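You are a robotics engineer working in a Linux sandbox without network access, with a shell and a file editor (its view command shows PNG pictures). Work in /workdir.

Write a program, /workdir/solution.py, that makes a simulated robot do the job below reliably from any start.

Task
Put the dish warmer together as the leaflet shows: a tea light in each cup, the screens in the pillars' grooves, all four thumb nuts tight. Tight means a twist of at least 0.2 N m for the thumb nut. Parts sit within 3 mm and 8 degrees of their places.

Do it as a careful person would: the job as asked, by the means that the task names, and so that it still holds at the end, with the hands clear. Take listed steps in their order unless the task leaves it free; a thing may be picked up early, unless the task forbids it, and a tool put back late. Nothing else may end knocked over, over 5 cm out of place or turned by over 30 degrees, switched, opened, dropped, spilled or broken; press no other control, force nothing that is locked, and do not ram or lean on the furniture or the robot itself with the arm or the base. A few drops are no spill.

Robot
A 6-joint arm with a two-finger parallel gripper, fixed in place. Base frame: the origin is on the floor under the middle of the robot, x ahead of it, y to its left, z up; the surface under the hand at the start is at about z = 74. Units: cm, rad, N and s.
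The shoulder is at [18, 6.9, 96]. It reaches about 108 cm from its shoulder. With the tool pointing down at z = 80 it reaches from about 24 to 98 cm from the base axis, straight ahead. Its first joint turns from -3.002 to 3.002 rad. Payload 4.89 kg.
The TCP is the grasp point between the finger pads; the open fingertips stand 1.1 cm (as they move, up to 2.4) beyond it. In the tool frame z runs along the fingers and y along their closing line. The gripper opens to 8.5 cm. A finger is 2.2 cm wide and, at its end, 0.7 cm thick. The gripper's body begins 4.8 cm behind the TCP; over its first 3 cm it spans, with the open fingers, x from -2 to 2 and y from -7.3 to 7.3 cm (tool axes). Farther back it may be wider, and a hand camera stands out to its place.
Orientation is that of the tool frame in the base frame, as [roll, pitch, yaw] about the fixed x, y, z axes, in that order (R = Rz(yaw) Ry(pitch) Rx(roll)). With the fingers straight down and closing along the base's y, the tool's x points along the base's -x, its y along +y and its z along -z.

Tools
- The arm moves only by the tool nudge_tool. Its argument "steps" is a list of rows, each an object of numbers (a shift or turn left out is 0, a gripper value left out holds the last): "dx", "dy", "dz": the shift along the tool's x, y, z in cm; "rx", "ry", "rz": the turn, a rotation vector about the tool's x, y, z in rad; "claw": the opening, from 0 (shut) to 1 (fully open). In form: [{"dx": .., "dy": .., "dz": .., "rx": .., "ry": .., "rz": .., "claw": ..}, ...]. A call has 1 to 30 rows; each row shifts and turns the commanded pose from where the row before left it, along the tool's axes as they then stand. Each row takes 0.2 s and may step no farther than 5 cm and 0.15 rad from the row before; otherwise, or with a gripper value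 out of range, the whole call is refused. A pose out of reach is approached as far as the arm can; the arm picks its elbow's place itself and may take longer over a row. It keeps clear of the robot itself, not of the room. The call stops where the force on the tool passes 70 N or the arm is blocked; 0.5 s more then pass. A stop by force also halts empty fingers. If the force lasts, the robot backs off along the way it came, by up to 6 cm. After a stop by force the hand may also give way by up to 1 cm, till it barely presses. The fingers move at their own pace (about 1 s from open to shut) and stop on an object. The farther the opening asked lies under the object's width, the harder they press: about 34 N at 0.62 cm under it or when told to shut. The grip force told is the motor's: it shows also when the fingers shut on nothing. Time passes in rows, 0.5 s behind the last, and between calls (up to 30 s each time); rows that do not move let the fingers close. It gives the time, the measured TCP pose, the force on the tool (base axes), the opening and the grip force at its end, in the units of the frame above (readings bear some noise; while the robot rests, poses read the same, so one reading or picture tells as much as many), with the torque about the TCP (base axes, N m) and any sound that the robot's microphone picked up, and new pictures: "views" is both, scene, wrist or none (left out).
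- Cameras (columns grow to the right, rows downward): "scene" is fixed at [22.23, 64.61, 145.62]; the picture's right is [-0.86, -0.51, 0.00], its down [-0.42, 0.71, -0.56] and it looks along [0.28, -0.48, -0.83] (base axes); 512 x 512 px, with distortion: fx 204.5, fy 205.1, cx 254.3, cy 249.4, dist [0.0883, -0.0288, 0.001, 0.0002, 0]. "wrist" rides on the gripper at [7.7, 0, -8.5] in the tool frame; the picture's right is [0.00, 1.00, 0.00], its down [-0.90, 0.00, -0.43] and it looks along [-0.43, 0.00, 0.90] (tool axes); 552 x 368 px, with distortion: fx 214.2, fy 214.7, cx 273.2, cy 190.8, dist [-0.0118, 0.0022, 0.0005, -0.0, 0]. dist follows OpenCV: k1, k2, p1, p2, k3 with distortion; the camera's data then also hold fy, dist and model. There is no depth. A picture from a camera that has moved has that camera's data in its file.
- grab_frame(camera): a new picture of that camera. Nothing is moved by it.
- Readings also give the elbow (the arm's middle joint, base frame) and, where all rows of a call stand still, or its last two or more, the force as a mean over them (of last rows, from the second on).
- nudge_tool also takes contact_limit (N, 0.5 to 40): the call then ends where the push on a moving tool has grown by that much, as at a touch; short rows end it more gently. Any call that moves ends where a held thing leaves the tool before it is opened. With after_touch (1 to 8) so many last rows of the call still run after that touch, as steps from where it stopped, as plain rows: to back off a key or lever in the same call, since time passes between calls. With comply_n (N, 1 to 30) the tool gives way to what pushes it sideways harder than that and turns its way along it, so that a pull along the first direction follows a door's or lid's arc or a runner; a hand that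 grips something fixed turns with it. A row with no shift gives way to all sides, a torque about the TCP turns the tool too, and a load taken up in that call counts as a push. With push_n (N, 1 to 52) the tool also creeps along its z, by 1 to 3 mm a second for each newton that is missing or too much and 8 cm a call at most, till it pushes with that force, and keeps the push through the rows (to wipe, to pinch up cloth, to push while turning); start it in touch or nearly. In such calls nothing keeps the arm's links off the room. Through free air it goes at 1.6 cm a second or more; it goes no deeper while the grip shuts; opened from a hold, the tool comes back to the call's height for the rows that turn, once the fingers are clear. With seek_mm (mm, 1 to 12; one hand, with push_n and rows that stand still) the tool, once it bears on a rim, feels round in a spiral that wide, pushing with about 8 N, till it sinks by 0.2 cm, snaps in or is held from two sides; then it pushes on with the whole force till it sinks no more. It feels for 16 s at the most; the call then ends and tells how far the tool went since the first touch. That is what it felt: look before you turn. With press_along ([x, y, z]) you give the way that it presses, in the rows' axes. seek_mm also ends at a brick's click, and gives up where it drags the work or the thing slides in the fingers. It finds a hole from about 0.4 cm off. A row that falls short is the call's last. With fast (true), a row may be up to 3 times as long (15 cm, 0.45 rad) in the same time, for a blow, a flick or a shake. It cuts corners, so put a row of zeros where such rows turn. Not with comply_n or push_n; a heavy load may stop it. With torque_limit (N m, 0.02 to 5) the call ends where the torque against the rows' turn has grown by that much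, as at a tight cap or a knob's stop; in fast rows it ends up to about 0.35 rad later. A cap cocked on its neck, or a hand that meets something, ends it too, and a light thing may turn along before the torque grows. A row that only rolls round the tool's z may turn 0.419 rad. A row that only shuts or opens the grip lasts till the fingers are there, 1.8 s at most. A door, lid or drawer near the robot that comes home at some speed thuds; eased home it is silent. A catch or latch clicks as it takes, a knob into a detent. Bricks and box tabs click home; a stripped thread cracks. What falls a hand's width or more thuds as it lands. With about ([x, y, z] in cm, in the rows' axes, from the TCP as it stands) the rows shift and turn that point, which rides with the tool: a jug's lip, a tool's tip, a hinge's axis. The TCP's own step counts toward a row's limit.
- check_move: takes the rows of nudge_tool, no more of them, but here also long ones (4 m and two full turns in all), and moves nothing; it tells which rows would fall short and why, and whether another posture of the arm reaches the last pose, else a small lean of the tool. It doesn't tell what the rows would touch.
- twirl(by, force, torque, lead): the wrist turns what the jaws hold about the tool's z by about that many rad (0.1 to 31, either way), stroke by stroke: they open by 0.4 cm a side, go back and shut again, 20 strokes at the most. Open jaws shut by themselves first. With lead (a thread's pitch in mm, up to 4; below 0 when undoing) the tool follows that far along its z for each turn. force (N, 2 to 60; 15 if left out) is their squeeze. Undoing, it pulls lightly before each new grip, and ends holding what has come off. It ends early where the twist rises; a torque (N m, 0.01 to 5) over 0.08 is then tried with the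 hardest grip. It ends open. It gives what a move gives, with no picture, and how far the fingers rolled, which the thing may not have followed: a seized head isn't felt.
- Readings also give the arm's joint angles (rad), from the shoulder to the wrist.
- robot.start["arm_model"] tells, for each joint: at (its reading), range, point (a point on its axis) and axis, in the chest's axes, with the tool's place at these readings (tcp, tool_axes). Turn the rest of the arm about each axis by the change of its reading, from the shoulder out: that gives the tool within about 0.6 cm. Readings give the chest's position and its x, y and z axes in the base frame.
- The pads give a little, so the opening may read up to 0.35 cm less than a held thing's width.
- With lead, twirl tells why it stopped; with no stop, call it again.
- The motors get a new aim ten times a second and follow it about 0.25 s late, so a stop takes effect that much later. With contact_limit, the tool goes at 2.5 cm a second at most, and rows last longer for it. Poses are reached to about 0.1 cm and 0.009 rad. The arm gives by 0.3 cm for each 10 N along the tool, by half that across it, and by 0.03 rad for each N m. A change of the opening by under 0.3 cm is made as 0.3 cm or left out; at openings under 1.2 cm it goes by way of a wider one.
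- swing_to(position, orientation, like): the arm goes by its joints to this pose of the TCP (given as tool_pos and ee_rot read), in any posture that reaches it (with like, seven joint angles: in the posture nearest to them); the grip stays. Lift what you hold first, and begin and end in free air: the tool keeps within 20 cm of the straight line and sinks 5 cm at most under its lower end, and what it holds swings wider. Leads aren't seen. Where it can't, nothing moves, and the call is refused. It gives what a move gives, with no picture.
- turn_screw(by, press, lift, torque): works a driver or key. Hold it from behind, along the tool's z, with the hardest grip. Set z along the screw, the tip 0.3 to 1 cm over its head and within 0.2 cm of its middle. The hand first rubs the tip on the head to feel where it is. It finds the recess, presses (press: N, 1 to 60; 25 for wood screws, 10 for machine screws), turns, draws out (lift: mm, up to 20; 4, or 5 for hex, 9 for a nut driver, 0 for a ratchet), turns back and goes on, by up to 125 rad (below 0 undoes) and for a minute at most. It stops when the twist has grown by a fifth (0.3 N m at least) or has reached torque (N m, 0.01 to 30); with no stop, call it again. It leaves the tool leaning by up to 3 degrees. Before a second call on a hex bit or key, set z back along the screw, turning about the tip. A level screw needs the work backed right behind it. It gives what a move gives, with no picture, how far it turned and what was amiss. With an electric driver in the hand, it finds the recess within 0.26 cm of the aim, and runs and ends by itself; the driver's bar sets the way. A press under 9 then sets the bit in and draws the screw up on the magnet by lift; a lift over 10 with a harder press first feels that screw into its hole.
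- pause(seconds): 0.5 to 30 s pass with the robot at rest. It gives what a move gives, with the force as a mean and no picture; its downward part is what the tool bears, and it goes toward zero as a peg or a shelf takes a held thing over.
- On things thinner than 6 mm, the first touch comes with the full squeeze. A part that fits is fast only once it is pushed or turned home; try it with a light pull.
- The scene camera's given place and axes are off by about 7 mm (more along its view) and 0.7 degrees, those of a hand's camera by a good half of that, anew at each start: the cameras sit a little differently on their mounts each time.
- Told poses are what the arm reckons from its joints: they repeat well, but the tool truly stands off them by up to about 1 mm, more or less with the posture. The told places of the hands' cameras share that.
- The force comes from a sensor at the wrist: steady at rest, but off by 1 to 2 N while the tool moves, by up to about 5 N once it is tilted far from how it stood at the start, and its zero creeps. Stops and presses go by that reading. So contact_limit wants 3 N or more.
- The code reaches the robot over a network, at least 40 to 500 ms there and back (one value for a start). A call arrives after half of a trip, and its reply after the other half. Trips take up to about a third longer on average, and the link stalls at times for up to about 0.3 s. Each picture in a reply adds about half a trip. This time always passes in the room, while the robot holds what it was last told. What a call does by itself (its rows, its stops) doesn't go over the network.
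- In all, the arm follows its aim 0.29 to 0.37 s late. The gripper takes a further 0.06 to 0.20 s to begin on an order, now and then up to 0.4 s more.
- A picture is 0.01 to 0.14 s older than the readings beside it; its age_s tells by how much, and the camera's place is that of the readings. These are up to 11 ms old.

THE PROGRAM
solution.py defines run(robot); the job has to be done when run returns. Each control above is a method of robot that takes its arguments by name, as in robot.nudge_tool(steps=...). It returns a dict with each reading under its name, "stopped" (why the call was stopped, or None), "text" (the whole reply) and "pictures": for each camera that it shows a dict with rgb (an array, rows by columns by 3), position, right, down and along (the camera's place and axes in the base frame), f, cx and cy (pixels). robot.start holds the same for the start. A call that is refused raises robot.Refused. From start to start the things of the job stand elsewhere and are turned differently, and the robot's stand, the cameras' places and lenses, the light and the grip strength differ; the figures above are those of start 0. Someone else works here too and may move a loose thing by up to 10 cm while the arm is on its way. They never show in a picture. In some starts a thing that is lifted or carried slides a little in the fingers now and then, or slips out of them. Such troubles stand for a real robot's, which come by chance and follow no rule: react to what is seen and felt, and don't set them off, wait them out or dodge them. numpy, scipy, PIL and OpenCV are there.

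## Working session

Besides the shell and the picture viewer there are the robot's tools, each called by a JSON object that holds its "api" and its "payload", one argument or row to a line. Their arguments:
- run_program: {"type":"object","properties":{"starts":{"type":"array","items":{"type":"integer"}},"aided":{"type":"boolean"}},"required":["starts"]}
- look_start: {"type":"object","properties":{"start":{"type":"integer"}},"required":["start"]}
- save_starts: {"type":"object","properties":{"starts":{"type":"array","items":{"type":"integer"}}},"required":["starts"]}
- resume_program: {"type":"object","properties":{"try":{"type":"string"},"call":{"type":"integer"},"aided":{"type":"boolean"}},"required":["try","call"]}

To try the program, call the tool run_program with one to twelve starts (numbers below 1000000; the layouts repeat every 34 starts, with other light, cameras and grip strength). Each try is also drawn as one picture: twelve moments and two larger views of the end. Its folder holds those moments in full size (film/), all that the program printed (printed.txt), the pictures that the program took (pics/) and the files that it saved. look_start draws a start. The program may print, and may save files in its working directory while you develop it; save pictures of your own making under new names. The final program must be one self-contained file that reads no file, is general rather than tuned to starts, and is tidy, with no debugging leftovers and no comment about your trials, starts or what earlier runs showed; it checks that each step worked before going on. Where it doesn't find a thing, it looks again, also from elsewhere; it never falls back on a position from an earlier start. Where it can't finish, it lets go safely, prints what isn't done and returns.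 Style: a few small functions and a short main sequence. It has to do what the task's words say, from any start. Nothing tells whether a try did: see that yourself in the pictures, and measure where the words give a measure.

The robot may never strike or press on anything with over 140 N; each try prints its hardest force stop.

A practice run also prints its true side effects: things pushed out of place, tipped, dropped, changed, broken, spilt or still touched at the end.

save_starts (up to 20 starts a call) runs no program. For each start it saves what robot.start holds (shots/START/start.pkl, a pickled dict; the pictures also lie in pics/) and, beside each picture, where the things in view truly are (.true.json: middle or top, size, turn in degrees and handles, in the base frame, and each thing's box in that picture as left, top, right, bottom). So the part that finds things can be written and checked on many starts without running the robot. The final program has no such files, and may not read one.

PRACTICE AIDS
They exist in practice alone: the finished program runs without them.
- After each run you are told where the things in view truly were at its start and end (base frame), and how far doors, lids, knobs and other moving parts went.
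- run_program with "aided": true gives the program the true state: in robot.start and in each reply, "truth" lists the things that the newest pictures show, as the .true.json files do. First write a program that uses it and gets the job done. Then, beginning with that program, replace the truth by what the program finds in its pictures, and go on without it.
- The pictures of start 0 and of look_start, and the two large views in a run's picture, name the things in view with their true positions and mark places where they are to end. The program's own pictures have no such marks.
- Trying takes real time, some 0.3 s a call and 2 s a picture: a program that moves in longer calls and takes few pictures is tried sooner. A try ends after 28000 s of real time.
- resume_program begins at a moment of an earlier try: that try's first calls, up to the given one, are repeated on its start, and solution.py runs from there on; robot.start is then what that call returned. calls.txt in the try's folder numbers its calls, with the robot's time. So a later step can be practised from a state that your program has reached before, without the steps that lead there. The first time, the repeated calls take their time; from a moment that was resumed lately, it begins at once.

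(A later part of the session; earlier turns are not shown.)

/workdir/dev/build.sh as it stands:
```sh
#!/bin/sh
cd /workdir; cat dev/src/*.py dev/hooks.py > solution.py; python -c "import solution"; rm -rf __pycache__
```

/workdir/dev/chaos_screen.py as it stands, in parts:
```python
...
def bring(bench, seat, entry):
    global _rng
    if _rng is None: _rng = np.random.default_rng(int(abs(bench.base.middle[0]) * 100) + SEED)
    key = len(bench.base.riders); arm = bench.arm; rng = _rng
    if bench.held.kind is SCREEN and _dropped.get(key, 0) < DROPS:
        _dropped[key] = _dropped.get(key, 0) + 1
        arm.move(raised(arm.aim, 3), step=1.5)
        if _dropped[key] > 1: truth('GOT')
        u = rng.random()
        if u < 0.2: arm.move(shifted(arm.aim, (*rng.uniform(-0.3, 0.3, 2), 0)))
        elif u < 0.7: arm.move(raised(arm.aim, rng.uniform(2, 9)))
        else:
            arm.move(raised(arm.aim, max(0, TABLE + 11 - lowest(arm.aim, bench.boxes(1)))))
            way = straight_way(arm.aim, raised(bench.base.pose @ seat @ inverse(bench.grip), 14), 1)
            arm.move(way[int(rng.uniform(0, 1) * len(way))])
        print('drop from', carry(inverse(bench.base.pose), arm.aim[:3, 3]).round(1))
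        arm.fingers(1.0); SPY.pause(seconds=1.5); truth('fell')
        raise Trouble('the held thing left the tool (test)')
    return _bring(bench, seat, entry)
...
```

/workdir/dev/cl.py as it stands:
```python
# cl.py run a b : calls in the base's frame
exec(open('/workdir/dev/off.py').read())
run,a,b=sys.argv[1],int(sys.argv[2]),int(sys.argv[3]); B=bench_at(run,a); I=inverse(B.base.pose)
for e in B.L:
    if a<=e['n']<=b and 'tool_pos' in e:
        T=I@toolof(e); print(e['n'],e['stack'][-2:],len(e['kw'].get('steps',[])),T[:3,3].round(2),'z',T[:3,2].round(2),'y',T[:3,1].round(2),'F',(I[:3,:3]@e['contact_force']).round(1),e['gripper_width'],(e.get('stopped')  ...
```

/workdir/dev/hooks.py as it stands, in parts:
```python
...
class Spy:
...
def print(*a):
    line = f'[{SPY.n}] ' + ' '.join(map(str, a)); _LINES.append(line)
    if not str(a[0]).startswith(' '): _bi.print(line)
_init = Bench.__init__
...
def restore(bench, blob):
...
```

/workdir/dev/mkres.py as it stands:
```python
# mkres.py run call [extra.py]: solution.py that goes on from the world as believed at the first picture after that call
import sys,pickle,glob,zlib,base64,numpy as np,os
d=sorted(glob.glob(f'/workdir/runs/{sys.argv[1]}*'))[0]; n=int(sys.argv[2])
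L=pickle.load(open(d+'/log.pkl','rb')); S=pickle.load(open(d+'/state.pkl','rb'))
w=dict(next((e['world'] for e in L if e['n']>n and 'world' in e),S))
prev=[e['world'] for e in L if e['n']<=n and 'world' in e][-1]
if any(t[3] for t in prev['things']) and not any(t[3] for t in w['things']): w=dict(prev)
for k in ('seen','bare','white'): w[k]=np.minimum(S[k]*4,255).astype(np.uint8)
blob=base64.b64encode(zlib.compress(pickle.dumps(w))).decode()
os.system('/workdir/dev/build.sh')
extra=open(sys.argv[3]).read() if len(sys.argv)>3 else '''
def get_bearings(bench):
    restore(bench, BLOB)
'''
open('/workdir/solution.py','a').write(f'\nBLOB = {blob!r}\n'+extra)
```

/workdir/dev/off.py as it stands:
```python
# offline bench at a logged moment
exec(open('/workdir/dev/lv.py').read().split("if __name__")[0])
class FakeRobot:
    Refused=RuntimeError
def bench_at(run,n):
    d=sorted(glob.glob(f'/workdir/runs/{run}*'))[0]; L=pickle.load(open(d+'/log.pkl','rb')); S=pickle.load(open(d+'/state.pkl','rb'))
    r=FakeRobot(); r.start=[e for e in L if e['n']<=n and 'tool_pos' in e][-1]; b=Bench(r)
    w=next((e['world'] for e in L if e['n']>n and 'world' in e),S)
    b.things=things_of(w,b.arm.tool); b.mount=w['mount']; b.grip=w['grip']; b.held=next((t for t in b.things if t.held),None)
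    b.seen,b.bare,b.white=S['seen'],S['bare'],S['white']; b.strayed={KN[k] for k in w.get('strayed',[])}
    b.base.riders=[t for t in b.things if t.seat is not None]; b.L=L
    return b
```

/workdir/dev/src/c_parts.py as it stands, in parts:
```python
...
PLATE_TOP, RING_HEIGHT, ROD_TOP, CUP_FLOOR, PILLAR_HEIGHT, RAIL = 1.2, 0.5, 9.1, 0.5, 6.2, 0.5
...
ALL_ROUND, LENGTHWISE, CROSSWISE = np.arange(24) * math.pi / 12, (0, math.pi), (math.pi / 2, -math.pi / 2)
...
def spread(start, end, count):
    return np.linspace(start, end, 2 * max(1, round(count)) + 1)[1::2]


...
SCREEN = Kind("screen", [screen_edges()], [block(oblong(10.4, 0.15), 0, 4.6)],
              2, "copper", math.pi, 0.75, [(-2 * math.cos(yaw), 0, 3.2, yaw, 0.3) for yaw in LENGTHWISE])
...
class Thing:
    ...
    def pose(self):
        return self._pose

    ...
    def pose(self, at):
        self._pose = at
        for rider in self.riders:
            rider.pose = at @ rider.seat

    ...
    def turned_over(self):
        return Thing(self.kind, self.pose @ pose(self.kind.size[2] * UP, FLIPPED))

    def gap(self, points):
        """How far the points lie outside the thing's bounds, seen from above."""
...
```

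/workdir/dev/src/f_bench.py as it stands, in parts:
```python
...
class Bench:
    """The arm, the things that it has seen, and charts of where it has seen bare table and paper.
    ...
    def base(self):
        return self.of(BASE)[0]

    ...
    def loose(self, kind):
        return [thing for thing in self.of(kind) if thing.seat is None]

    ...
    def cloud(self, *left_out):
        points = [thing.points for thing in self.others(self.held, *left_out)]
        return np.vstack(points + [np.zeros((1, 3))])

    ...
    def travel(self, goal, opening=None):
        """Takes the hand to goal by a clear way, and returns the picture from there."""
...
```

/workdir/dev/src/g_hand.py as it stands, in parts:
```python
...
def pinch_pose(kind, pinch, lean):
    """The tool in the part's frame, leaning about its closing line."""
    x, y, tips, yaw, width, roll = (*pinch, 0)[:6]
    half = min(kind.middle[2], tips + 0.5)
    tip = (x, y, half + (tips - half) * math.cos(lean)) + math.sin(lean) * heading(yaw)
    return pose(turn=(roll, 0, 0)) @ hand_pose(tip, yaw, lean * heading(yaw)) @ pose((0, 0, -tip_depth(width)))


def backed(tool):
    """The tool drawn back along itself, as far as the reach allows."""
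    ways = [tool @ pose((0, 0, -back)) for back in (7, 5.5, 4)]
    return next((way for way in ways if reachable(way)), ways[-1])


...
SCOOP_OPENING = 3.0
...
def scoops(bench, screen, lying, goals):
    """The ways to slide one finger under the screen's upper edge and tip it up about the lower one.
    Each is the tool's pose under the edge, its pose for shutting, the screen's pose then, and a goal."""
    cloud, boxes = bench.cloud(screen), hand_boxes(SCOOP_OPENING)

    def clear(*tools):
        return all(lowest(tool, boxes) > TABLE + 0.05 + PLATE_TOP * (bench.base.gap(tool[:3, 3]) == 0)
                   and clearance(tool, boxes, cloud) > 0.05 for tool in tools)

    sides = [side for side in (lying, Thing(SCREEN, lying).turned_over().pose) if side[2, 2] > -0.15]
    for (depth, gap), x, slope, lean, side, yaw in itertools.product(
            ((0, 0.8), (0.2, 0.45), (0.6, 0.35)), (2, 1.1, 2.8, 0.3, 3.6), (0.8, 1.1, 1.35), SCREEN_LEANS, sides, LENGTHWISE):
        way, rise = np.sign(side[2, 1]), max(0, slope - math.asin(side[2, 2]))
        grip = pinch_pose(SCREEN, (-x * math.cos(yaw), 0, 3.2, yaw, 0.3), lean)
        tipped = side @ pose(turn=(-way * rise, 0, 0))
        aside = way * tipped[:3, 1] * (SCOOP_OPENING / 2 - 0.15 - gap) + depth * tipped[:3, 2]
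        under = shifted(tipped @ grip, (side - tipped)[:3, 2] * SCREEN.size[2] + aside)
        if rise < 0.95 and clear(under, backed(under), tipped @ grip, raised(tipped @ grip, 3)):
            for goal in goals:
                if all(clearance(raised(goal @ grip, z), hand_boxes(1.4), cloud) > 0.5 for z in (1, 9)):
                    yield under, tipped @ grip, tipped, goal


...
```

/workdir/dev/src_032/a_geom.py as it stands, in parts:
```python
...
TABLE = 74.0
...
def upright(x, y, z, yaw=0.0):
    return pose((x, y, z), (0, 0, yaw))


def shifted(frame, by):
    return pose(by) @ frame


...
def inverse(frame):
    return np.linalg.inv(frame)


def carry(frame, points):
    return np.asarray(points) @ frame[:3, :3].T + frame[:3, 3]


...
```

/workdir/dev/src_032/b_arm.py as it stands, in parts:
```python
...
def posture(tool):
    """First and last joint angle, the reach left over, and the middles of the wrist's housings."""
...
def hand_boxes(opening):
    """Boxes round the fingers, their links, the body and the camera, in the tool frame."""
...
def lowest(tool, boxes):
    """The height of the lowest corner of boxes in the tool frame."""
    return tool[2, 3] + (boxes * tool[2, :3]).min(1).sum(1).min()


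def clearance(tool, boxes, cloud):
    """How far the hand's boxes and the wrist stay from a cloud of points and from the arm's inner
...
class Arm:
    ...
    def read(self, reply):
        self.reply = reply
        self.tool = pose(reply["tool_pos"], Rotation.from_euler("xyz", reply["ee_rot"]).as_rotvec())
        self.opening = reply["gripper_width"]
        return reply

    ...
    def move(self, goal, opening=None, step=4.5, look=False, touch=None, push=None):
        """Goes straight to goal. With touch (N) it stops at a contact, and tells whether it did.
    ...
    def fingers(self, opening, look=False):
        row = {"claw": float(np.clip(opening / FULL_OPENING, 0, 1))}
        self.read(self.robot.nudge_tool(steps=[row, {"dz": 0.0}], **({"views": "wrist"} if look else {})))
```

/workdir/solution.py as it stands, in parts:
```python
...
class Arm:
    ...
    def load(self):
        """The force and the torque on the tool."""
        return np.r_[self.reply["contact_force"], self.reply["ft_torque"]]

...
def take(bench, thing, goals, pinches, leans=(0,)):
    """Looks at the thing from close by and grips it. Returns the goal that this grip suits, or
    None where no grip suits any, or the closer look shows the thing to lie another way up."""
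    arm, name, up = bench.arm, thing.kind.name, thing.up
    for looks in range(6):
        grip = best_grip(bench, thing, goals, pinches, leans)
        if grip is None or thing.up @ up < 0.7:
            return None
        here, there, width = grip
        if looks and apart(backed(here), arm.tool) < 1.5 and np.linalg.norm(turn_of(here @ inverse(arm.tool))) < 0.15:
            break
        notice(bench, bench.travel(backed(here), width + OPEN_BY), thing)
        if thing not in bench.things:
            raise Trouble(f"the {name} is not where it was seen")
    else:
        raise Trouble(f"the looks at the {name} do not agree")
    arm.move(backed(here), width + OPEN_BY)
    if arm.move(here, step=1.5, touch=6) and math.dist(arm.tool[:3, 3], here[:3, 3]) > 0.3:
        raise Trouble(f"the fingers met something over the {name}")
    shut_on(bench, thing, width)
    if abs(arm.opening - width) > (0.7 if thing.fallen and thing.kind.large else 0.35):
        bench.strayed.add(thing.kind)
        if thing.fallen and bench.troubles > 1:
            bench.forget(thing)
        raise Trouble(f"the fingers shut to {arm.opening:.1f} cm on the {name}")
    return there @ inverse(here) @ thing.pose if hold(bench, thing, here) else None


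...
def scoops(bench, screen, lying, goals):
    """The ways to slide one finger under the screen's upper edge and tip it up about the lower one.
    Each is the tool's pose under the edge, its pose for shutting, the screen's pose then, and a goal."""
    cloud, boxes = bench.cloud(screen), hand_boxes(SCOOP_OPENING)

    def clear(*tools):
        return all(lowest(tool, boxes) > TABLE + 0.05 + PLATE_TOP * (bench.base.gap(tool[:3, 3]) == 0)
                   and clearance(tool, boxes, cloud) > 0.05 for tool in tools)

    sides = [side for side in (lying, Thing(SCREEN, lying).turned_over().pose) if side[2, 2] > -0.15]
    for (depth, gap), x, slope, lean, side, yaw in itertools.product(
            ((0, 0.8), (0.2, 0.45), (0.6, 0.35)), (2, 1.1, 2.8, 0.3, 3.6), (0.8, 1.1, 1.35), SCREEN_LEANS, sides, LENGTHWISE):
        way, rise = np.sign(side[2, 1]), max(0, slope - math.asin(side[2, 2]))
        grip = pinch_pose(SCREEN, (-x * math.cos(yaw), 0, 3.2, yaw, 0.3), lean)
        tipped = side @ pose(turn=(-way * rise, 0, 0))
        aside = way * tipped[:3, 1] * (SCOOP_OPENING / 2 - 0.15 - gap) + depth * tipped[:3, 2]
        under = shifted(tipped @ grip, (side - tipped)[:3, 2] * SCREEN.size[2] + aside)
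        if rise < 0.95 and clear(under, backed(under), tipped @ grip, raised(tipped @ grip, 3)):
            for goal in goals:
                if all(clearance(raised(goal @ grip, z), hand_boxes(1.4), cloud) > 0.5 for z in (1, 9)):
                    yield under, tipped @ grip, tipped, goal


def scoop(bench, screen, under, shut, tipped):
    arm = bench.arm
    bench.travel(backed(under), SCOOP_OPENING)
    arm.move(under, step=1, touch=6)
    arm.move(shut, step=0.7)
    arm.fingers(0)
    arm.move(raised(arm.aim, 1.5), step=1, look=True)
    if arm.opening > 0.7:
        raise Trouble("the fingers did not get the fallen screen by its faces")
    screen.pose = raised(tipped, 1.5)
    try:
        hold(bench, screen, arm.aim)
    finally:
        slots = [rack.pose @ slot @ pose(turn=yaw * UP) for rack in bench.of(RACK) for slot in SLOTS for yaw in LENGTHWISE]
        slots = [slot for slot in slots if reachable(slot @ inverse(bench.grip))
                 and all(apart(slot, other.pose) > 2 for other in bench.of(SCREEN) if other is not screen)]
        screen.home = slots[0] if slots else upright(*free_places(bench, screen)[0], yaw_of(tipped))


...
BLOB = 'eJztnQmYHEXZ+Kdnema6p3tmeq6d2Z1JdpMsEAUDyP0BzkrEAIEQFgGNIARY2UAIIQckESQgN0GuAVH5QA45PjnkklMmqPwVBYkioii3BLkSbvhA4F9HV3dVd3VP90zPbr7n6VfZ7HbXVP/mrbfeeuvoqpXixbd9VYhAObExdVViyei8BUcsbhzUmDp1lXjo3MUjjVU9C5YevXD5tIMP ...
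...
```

```bash
cd /workdir; python3 dev/lv.py 037 4 0.75 21-26 39-40 55-60 89-94; python3 dev/cl.py 037 22 26 | cut -c1-170;  python3 dev/cl.py 037 56 60 | cut -c1-170; python3 dev/cl.py 037 90 94 | cut -c1-170; sed -n '/^\[94\]/,$p' runs/037_start6/lines.txt | cut -c1-150
```

```text
22 ['scoop', 'scoop'] 27 [4.52 8.39 9.8 ] z [ 0.   -0.7  -0.72] y [ 0.   -0.72  0.7 ] F [-0.2 -1.3 -3.5] 3.1 
23 ['scoop', 'scoop'] 7 [4.52 3.53 4.81] z [ 0.   -0.7  -0.72] y [ 0.   -0.72  0.7 ] F [-0.4 -1.5 -3.1] 3.1 
24 ['scoop', 'scoop'] 5 [4.53 2.51 7.45] z [ 0.   -0.7  -0.72] y [ 0.   -0.72  0.7 ] F [-0.3 -1.7 -4.2] 3.1 
25 ['scoop', 'scoop'] 2 [4.54 2.5  7.46] z [ 0.   -0.7  -0.72] y [ 0.   -0.72  0.7 ] F [-0.3 -2.2 -4.1] 0.0 
26 ['scoop', 'scoop'] 4 [4.54 2.54 8.97] z [ 0.   -0.7  -0.72] y [ 0.   -0.72  0.7 ] F [-0.2 -1.3 -3.2] 0.0 
56 ['scoop', 'scoop'] 27 [4.8  7.43 9.87] z [-0.04 -0.69 -0.72] y [-0.03 -0.72  0.7 ] F [-0.2 -1.6 -3.3] 3.02 
57 ['scoop', 'scoop'] 8 [4.55 2.56 4.85] z [-0.04 -0.69 -0.72] y [-0.03 -0.72  0.69] F [ 0.6  0.1 -1.7] 3.02 
58 ['scoop', 'scoop'] 5 [4.49 1.54 7.54] z [-0.04 -0.69 -0.72] y [-0.03 -0.72  0.69] F [-0.4 -1.5 -4.1] 3.02 
59 ['scoop', 'scoop'] 2 [4.49 1.54 7.54] z [-0.04 -0.69 -0.72] y [-0.03 -0.72  0.7 ] F [-0.4 -1.9 -3.9] 0.0 
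60 ['scoop', 'scoop'] 4 [4.5  1.55 9.07] z [-0.04 -0.69 -0.72] y [-0.03 -0.72  0.7 ] F [-0.6 -1.7 -3.9] 0.0 
90 ['scoop', 'scoop'] 26 [ 3.18  1.63 12.49] z [ 0.02 -0.45 -0.89] y [ 0.04 -0.89  0.45] F [ 0.5 -1.6 -1.9] 2.99 
91 ['scoop', 'scoop'] 8 [ 3.3  -1.53  6.21] z [ 0.02 -0.45 -0.89] y [ 0.04 -0.89  0.45] F [ 0.3 -1.8 -2.2] 2.99 
92 ['scoop', 'scoop'] 2 [ 3.35 -2.27  6.26] z [ 0.02 -0.45 -0.89] y [ 0.04 -0.89  0.45] F [-0.2 -1.3 -2.7] 2.99 
93 ['scoop', 'scoop'] 2 [ 3.35 -2.28  6.29] z [ 0.02 -0.45 -0.89] y [ 0.04 -0.89  0.45] F [-0.1 -1.3 -1.9] 0.29 
94 ['scoop', 'scoop'] 4 [ 3.34 -2.27  7.79] z [ 0.02 -0.45 -0.89] y [ 0.04 -0.89  0.45] F [ 0.1 -1.  -3.5] 0.29 
[94]     screen [-0.03  0.04 -0.  ] [-0.    -0.     0.002] [0.67 0.4 ] at [-1.12  0.04  5.62]
[99]     base [ 0.03 -0.  ] -0.0026 [0.75 0.68]
[100]     base [-0.  0.] 0.0011 [0.68 0.53]
[103]     lower screen -2.2 -> -0.01 True [0.8, 0.2, 1.6] [-0.01, 0.06, 0.01]
[104]     screen [ 0.03 -0.04  0.  ] [ 0.    -0.    -0.001] [0.76 0.42] at [-1.09 -0.    5.61]
[109]     lower screen 5.5 -> 5.93 True [0.4, -0.3, -0.6] [0.07, 0.07, 0.01]
[112]     lower screen -2.2 -> -0.04 True [0.6, 0.7, 1.5] [-0.05, 0.05, 0.02]
[113]     screen [-0.03 -0.01 -0.  ] [-0.     0.     0.002] [0.7  0.44] at [-1.12 -0.01  5.57]
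[116]     lower screen 5.5 -> 6.11 True [0.1, 0.7, -0.4] [-0.09, 0.03, 0.01]
[119]     lower screen -2.2 -> -0.0 True [0.5, 0.1, 1.7] [-0.02, 0.06, 0.03]
[120]     screen [0.01 0.01 0.  ] [-0.     0.    -0.001] [0.89 0.39] at [-1.11  0.    5.57]
[123]     lower screen 5.5 -> 5.52 False [0.0, 0.5, -0.7] [0.01, 0.07, 0.0]
[124]     lower screen -0.5 -> -0.0 True [0.3, 0.2, 1.0] [-0.04, 0.04, 0.01]
[127]     base [ 0.01 -0.  ] -0.0009 [0.62 0.63]
[127]   seat screen True [ 0.   -0.12  0.  ] [0.    0.    0.003] 0.94
[127] Not in place: 1 x grate, 4 x thumb nut
```

View /workdir/dev/out/a.jpg

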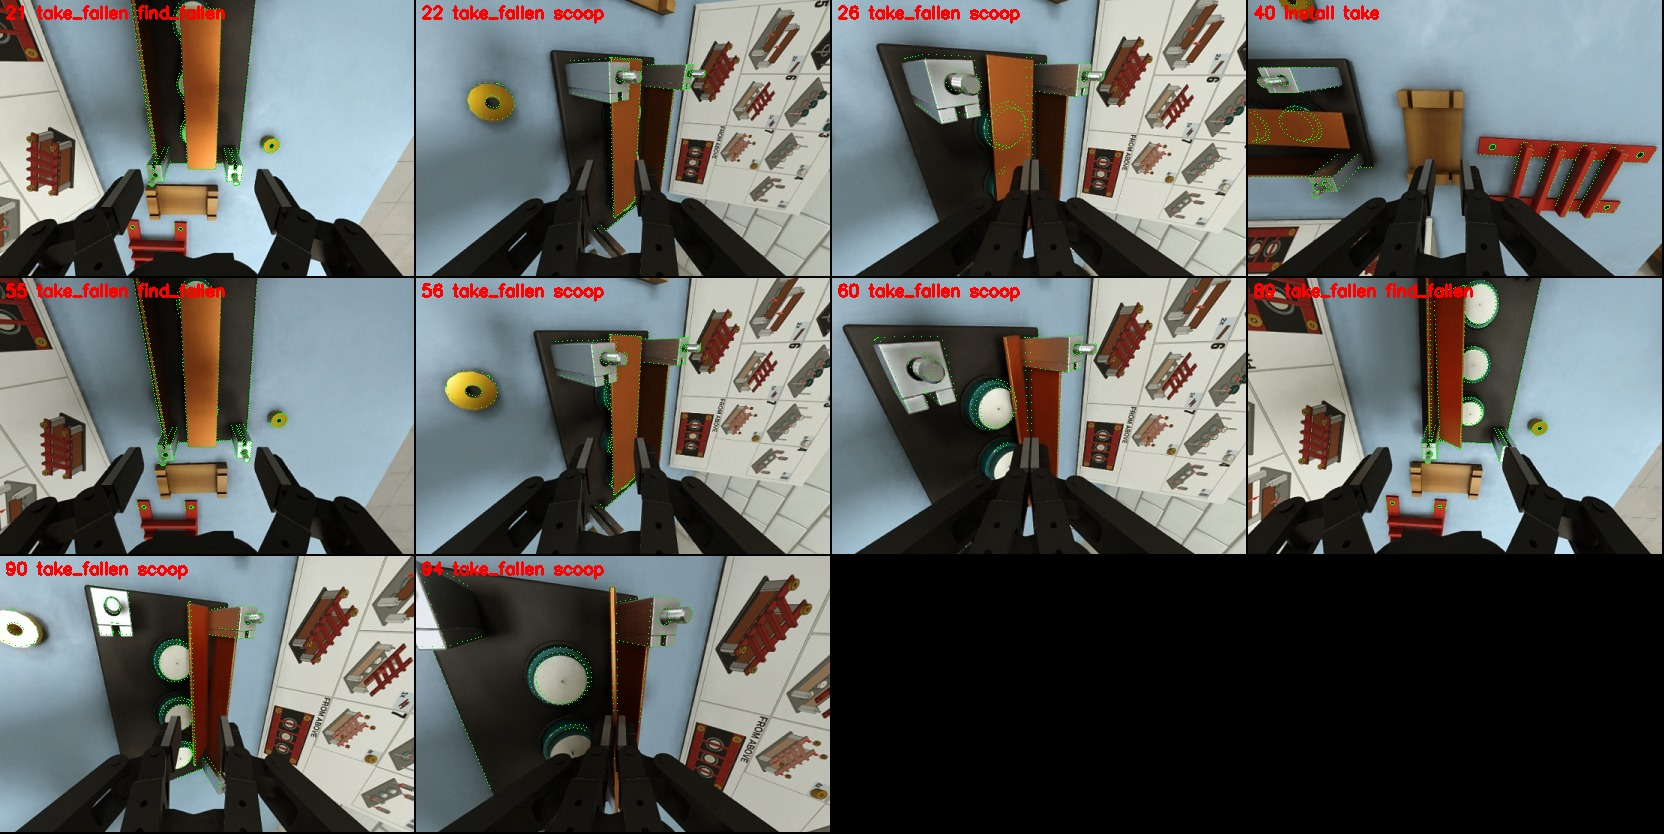

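```bash
cd /workdir; cat > dev/exp8.py <<'EOF'
def run(robot):
    b = Bench.__new__(Bench); _init(b, robot); restore(b, BLOB); arm = b.arm; B = b.base.pose
    def tr(tag):
        T = robot.grab_frame(camera='scene')['truth']
        _bi.print(tag, carry(inverse(B), arm.tool[:3, 3]).round(2), arm.opening, [(carry(inverse(B), t['centre']).round(2).tolist(), t['tilt']) for t in T if t['name'] == 'wind screen'])
    tr('under')
    for i in range(5):
        arm.move(shifted(arm.aim, B[:3, :3] @ np.array((0, -1.02, 2.64)) / 5)); tr(i)
    for o in (2.2, 1.4, 0):
        arm.fingers(o); tr('shut')
EOF
python3 dev/mkres.py 037 21 dev/exp8.py; head -3 runs/037_start6/calls.txt; grep -c . runs/037_start6/calls.txt
```

```text
1 5.6 s nudge_tool
2 9.4 s nudge_tool
3 13.9 s nudge_tool
408
```

```bash
cd /workdir; sed -n '300,308p' runs/037_start6/calls.txt
```

```text
300 720.5 s nudge_tool
301 722.8 s nudge_tool
302 724.6 s nudge_tool
303 739.9 s nudge_tool
304 743.8 s nudge_tool
305 745.7 s nudge_tool
306 747.4 s nudge_tool
307 749.1 s nudge_tool
308 750.5 s nudge_tool
```

{"api": "resume_program", "payload": {
  "try": "037_start6",
  "call": 304,
  "aided": true
}}

```text
start 6: the program ran to its end; ended at 757 s after 17 calls; force stops 0; side effects: none; picture: runs/038_start6/film.png
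truly, at the start (base frame, cm): warmer base middle [70.6, -30.3, 78.5], turned -134.0 degrees; candle cup middle [60.2, -19.4, 74.7], turned -129.0 degrees; tea light middle [88.3, -30.9, 74.9], turned -30.0 degrees; candle cup middle [48.1, -51.4, 74.7], turned -146.0 degrees; tea light middle [31.3, -35.7, 74.9], turned 65.0 degrees; candle cup middle [44.2, -39.4, 74.7], turned -47.0 degrees; tea light middle [56.7, -46.6, 74.9], turned -173.0 degrees; grooved pillar middle [62.2, -57.2, 77.1], turned 94.0 degrees; grooved pillar middle [75.0, -46.3, 77.1], turned 105.0 degrees; grooved pillar middle [53.8, -22.9, 77.1], turned 76.0 degrees; grooved pillar middle [39.8, -52.8, 77.1], turned -126.0 degrees; wind screen middle [90.5, -14.1, 76.9], turned -45.0 degrees; wind screen middle [87.0, -17.6, 76.9], turned -45.0 degrees; top grate middle [107.7, -6.7, 75.1], turned 43.0 degrees; thumb nut middle [68.3, -14.5, 74.7], turned -32.0 degrees; thumb nut middle [57.7, -70.5, 74.7], turned -38.0 degrees
truly, at the end (base frame, cm): warmer base middle [70.6, -30.3, 78.5], turned -134.0 degrees; candle cup middle [70.6, -30.3, 75.9], turned -113.0 degrees; tea light middle [75.4, -25.4, 76.6], turned 61.0 degrees; candle cup middle [75.3, -25.4, 75.9], turned -56.0 degrees; tea light middle [65.9, -35.1, 76.6], turned 4.0 degrees; candle cup middle [65.8, -35.2, 75.9], turned -166.0 degrees; grooved pillar middle [58.9, -34.5, 78.3], turned 46.0 degrees; grooved pillar middle [66.8, -42.2, 78.3], turned 47.0 degrees; grooved pillar middle [74.3, -18.5, 78.3], turned -134.0 degrees; grooved pillar middle [82.2, -26.1, 78.3], turned -134.0 degrees; wind screen middle [72.3, -28.5, 77.6], turned 43.0 degrees; wind screen middle [74.6, -34.1, 77.5], turned 46.0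 degrees; top grate middle [107.7, -6.7, 75.1], turned 43.0 degrees; thumb nut middle [68.3, -14.5, 74.7], turned -32.0 degrees; thumb nut middle [57.7, -70.5, 74.7], turned -38.0 degrees; thumb nut middle [42.9, -59.4, 74.7], turned 70.0 degrees
under [4.51 3.53 4.8 ] 3.1 [([2.49, 1.04, 3.6], 90), ([0.03, -5.49, 3.5], 0)]
0 [4.5  3.32 5.29] 3.1 [([2.49, 1.04, 3.6], 90), ([0.03, -5.49, 3.5], 0)]
1 [4.51 3.11 5.78] 3.1 [([2.49, 0.75, 3.6], 90), ([0.03, -5.49, 3.5], 0)]
2 [4.53 2.95 6.35] 3.1 [([2.48, 0.33, 3.8], 93), ([0.03, -5.49, 3.5], 0)]
3 [4.55 2.72 6.87] 3.1 [([2.47, 0.05, 3.6], 90), ([0.03, -5.49, 3.5], 0)]
4 [4.53 2.52 7.39] 3.1 [([2.47, 0.05, 3.6], 90), ([0.03, -5.49, 3.5], 0)]
shut [4.53 2.55 7.41] 2.16 [([2.47, 0.05, 3.6], 90), ([0.03, -5.49, 3.5], 0)]
shut [4.53 2.55 7.41] 1.37 [([2.47, 0.05, 3.6], 90), ([0.03, -5.49, 3.5], 0)]
shut [4.53 2.55 7.41] 0.0 [([2.47, 0.05, 3.6], 90), ([0.03, -5.49, 3.5], 0)]
```

```bash
cd /workdir; sed -i 's/(2, 1.1, 2.8, 0.3, 3.6), (0.8, 1.1, 1.35)/(2, 1.1, 2.8, 0.3, 3.6), (0.55, 0.8, 1.1, 1.35)/' dev/src/g_hand.py; cat > dev/exp8.py <<'EOF'
def run(robot):
    global SPY
    SPY = robot = Spy(robot)
    b = Bench.__new__(Bench); _init(b, robot); restore(b, BLOB); arm = b.arm; B = b.base.pose
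    def tr(tag):
        T = robot.grab_frame(camera='scene')['truth']
        _bi.print(tag, carry(inverse(B), arm.tool[:3, 3]).round(2), arm.tool[2, 2].round(2), arm.opening, [(carry(inverse(B), t['centre']).round(2).tolist(), t['tilt']) for t in T if t['name'] == 'wind screen'][:1])
    s = b.loose(SCREEN)[0]
    under, shut, tipped, goal = next(scoops(b, s, s.pose, [B @ upright(0, 5.5, 1.2, y) for y in LENGTHWISE]))
    b.travel(backed(under), SCOOP_OPENING); arm.move(under, step=1, touch=6)
    tr('under')
    for i in range(4):
        arm.move(shifted(arm.aim, (shut - under)[:3, 3] / 4)); tr(i)
    arm.fingers(0); tr('shut')
EOF
python3 dev/mkres.py 037 21 dev/exp8.py
```

```text
(no output)
```

{"api": "resume_program", "payload": {
  "try": "037_start6",
  "call": 302,
  "aided": true
}}

```text
start 6: the program ran to its end; ended at 743 s after 13 calls; force stops 0; side effects: none; picture: runs/039_start6/film.png
truly, at the start (base frame, cm): warmer base middle [70.6, -30.3, 78.5], turned -134.0 degrees; candle cup middle [60.2, -19.4, 74.7], turned -129.0 degrees; tea light middle [88.3, -30.9, 74.9], turned -30.0 degrees; candle cup middle [48.1, -51.4, 74.7], turned -146.0 degrees; tea light middle [31.3, -35.7, 74.9], turned 65.0 degrees; candle cup middle [44.2, -39.4, 74.7], turned -47.0 degrees; tea light middle [56.7, -46.6, 74.9], turned -173.0 degrees; grooved pillar middle [62.2, -57.2, 77.1], turned 94.0 degrees; grooved pillar middle [75.0, -46.3, 77.1], turned 105.0 degrees; grooved pillar middle [53.8, -22.9, 77.1], turned 76.0 degrees; grooved pillar middle [39.8, -52.8, 77.1], turned -126.0 degrees; wind screen middle [90.5, -14.1, 76.9], turned -45.0 degrees; wind screen middle [87.0, -17.6, 76.9], turned -45.0 degrees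; top grate middle [107.7, -6.7, 75.1], turned 43.0 degrees; thumb nut middle [68.3, -14.5, 74.7], turned -32.0 degrees; thumb nut middle [57.7, -70.5, 74.7], turned -38.0 degrees
truly, at the end (base frame, cm): warmer base middle [70.6, -30.3, 78.5], turned -134.0 degrees; candle cup middle [70.6, -30.3, 75.9], turned -113.0 degrees; tea light middle [75.4, -25.4, 76.6], turned 61.0 degrees; candle cup middle [75.3, -25.4, 75.9], turned -56.0 degrees; tea light middle [65.9, -35.1, 76.6], turned 4.0 degrees; candle cup middle [65.8, -35.2, 75.9], turned -166.0 degrees; grooved pillar middle [58.9, -34.5, 78.3], turned 46.0 degrees; grooved pillar middle [66.8, -42.2, 78.3], turned 47.0 degrees; grooved pillar middle [74.3, -18.5, 78.3], turned -134.0 degrees; grooved pillar middle [82.2, -26.1, 78.3], turned -134.0 degrees; wind screen middle [72.2, -28.4, 77.6], turned 44.0 degrees; wind screen middle [74.6, -34.1, 77.5], turned 46.0 degrees; top grate middle [107.7, -6.7, 75.1], turned 43.0 degrees; thumb nut middle [68.3, -14.5, 74.7], turned -32.0 degrees; thumb nut middle [57.7, -70.5, 74.7], turned -38.0 degrees; thumb nut middle [42.9, -59.4, 74.7], turned 70.0 degrees
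under [4.47 3.56 4.87] -0.72 3.1 [([2.49, 1.04, 3.6], 90)]
0 [4.42 3.27 5.5 ] -0.72 3.1 [([2.49, 1.04, 3.6], 90)]
1 [4.44 3.03 6.15] -0.72 3.1 [([2.41, 0.4, 3.7], 91)]
2 [4.46 2.82 6.91] -0.72 3.1 [([2.47, 0.19, 3.6], 90)]
3 [4.47 2.5  7.57] -0.72 3.1 [([2.47, 0.19, 3.6], 90)]
shut [4.47 2.5  7.58] -0.72 0.0 [([2.47, 0.19, 3.6], 90)]
```

```bash
cd /workdir; cat > dev/k35.py <<'EOF'
exec(open('/workdir/dev/off.py').read())
b=bench_at('037',21); s=b.loose(SCREEN)[0]; B=b.base.pose; cloud=b.cloud(s); boxes=hand_boxes(3)
for side in (s.pose, s.turned_over().pose):
 for slope in (0.5,0.6,0.7):
  for yaw in LENGTHWISE:
    lean=0;x=2;depth,gap=0,0.8
    way, rise = np.sign(side[2, 1]), max(0, slope - math.asin(side[2, 2]))
    grip = pinch_pose(SCREEN, (-x * math.cos(yaw), 0, 3.2, yaw, 0.3), lean)
    tipped = side @ pose(turn=(-way * rise, 0, 0))
    aside = way * tipped[:3, 1] * (SCOOP_OPENING / 2 - 0.15 - gap) + depth * tipped[:3, 2]
    under = shifted(tipped @ grip, (side - tipped)[:3, 2] * SCREEN.size[2] + aside)
    p=posture(under)
    print(slope,round(yaw),carry(inverse(B),under[:3,3]).round(1),[(round(lowest(t,boxes)-TABLE,1),round(clearance(t,boxes,cloud),1)) for t in (under,backed(under),tipped@grip)],round(p[1],1),round(p[2]),(p[3][:,2]-TABLE).round())
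EOF
python3 dev/k35.py
```

```text
0.5 0 [4.5 3.8 4.7] [(np.float64(0.4), -1.0), (np.float64(3.8), np.float64(3.0)), (np.float64(2.0), np.float64(0.6))] 1.7 36 [16.  8.  8.]
0.5 3 [0.5 3.8 4.7] [(np.float64(0.4), -1.0), (np.float64(3.8), np.float64(3.0)), (np.float64(2.0), np.float64(0.4))] -1.5 37 [16.  8.  8.]
0.6 0 [4.5 3.7 4.7] [(np.float64(0.9), np.float64(0.2)), (np.float64(4.8), np.float64(3.0)), (np.float64(2.8), np.float64(0.8))] 1.7 36 [18. 10. 10.]
0.6 3 [0.5 3.7 4.7] [(np.float64(0.9), np.float64(0.2)), (np.float64(4.8), np.float64(3.0)), (np.float64(2.8), np.float64(0.6))] -1.4 38 [18. 10. 10.]
0.7 0 [4.5 3.6 4.8] [(np.float64(1.4), np.float64(0.6)), (np.float64(5.9), np.float64(3.0)), (np.float64(3.7), np.float64(0.9))] 1.8 36 [20. 13. 13.]
0.7 3 [0.5 3.6 4.8] [(np.float64(1.3), np.float64(0.4)), (np.float64(5.9), np.float64(3.0)), (np.float64(3.7), np.float64(0.8))] -1.4 38 [20. 13. 13.]
0.5 0 [ 4.5 -2.   4.5] [(np.float64(0.2), -1.0), (np.float64(2.2), -1.0), (np.float64(2.1), -1.0)] 1.6 -7 [16. 25. 25.]
0.5 3 [ 0.5 -2.   4.5] [(np.float64(0.2), -1.0), (np.float64(2.2), -1.0), (np.float64(2.1), -1.0)] -1.5 -6 [16. 25. 25.]
0.6 0 [ 4.5 -1.9  4.6] [(np.float64(0.7), -1.0), (np.float64(3.0), -1.0), (np.float64(3.0), -1.0)] 1.7 -5 [18. 26. 26.]
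0.6 3 [ 0.5 -1.9  4.5] [(np.float64(0.7), -1.0), (np.float64(3.0), -1.0), (np.float64(3.0), -1.0)] -1.5 -4 [18. 26. 26.]
0.7 0 [ 4.5 -1.8  4.6] [(np.float64(1.2), -1.0), (np.float64(3.7), -1.0), (np.float64(3.9), -1.0)] 1.7 -3 [20. 28. 28.]
0.7 3 [ 0.5 -1.8  4.6] [(np.float64(1.2), -1.0), (np.float64(3.7), -1.0), (np.float64(3.9), -1.0)] -1.5 -2 [20. 28. 28.]
```

```bash
cd /workdir; cat > /tmp/e6.py <<'EOF'
import sys; sys.path.insert(0,'dev'); from ed import *
sub('g','(0.55, 0.8, 1.1, 1.35)','(0.6, 0.8, 1.1, 1.35)')
sub('g','''    cloud, boxes = bench.cloud(screen), hand_boxes(SCOOP_OPENING)

    def clear(*tools):
        return all(lowest(tool, boxes) > TABLE + 0.05 + PLATE_TOP * (bench.base.gap(tool[:3, 3]) == 0)
                   and clearance(tool, boxes, cloud) > 0.05 for tool in tools)
''','''    plate = [(x, y, PLATE_TOP) for x in spread(-13.5, 13.5, 36) for y in spread(-7.5, 7.5, 20)]
    cloud, boxes = np.vstack([bench.cloud(screen), carry(bench.base.pose, plate)]), hand_boxes(SCOOP_OPENING)

    def clear(*tools):
        return all(lowest(tool, boxes) > TABLE + 0.05 and clearance(tool, boxes, cloud) > 0.05 for tool in tools)
''')
EOF
python3 /tmp/e6.py; python3 dev/mkres.py 037 21 dev/exp8.py
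```

```text
(no output)
```

{"api": "resume_program", "payload": {
  "try": "037_start6",
  "call": 302,
  "aided": true
}}

```text
start 6: the program ran to its end; ended at 744 s after 13 calls; force stops 0; side effects: dw screen0 is still touched; picture: runs/040_start6/film.png
truly, at the start (base frame, cm): warmer base middle [70.6, -30.3, 78.5], turned -134.0 degrees; candle cup middle [60.2, -19.4, 74.7], turned -129.0 degrees; tea light middle [88.3, -30.9, 74.9], turned -30.0 degrees; candle cup middle [48.1, -51.4, 74.7], turned -146.0 degrees; tea light middle [31.3, -35.7, 74.9], turned 65.0 degrees; candle cup middle [44.2, -39.4, 74.7], turned -47.0 degrees; tea light middle [56.7, -46.6, 74.9], turned -173.0 degrees; grooved pillar middle [62.2, -57.2, 77.1], turned 94.0 degrees; grooved pillar middle [75.0, -46.3, 77.1], turned 105.0 degrees; grooved pillar middle [53.8, -22.9, 77.1], turned 76.0 degrees; grooved pillar middle [39.8, -52.8, 77.1], turned -126.0 degrees; wind screen middle [90.5, -14.1, 76.9], turned -45.0 degrees; wind screen middle [87.0, -17.6, 76.9], turned -45.0 degrees; top grate middle [107.7, -6.7, 75.1], turned 43.0 degrees; thumb nut middle [68.3, -14.5, 74.7], turned -32.0 degrees; thumb nut middle [57.7, -70.5, 74.7], turned -38.0 degrees
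truly, at the end (base frame, cm): warmer base middle [70.6, -30.3, 78.5], turned -134.0 degrees; candle cup middle [70.6, -30.3, 75.9], turned -113.0 degrees; tea light middle [75.3, -25.3, 76.6], turned 61.0 degrees; candle cup middle [75.3, -25.4, 75.9], turned -56.0 degrees; tea light middle [65.9, -35.1, 76.6], turned 4.0 degrees; candle cup middle [65.8, -35.2, 75.9], turned -166.0 degrees; grooved pillar middle [58.9, -34.5, 78.3], turned 46.0 degrees; grooved pillar middle [66.8, -42.2, 78.3], turned 47.0 degrees; grooved pillar middle [74.3, -18.5, 78.3], turned -134.0 degrees; grooved pillar middle [82.2, -26.1, 78.3], turned -134.0 degrees; wind screen middle [72.3, -28.5, 78.7], turned 44.0 degrees; wind screen middle [74.6, -34.1, 77.5], turned 46.0 degrees; top grate middle [107.7, -6.7, 75.1], turned 43.0 degrees; thumb nut middle [68.3, -14.5, 74.7], turned -32.0 degrees; thumb nut middle [57.7, -70.5, 74.7], turned -38.0 degrees; thumb nut middle [42.9, -59.4, 74.7], turned 70.0 degrees
under [4.57 3.7  4.74] -0.57 3.1 [([2.49, 1.04, 3.6], 90)]
0 [4.52 3.6  5.25] -0.57 3.1 [([2.49, 1.04, 3.6], 90)]
1 [4.59 3.46 5.71] -0.57 3.1 [([2.49, 0.89, 3.7], 92)]
2 [4.55 3.36 6.24] -0.57 3.1 [([2.42, 0.82, 4.0], 98)]
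3 [4.58 3.24 6.72] -0.57 3.1 [([2.56, 0.68, 4.2], 104)]
shut [4.59 3.24 6.79] -0.56 0.32 [([2.47, 0.05, 4.7], 120)]
```

```bash
cd /workdir; python3 - <<'EOF'
import pickle,glob
v=[]
for d in sorted(glob.glob('runs/028*')+glob.glob('runs/033*')):
    L=pickle.load(open(d+'/log.pkl','rb')); o=[e['gripper_width'] for e in L if 'level_screen' in e['stack'] and 'gripper_width' in e]
    if o: v.append((min(o),max(o)))
print(v)
EOF
cat > /tmp/e7.py <<'EOF'
import sys; sys.path.insert(0,'dev'); from ed import *
sub('g','if rise < 0.95 and','if rise < 0.75 and')
sub('g','    if arm.opening > 0.7:\n','    if not 0.1 < arm.opening < 0.7:\n')
sub('g','''    if abs(arm.opening - width) > (0.7 if thing.fallen and thing.kind.large else 0.35):''','''    if arm.opening < 0.1 or abs(arm.opening - width) > (0.7 if thing.fallen and thing.kind.large else 0.35):''')
EOF
python3 /tmp/e7.py; sed -i 's/if u < 0.2:/if u < 0.25:/; s/elif u < 0.7:/elif u < 0.55:/; s/rng.uniform(-0.3, 0.3, 2)/rng.uniform(-0.5, 0.5, 2)/' dev/chaos_screen.py; dev/build.sh; cat dev/chaos_screen.py >> solution.py; python3 -c "import solution"
```

```text
[(0.29, 0.29), (0.28, 0.28), (0.28, 0.28), (0.28, 0.28), (0.27, 0.27), (0.27, 0.27), (0.26, 0.26), (0.27, 0.27), (0.27, 0.27), (0.29, 0.29), (0.29, 0.29), (0.29, 0.29), (0.28, 0.28)]
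```

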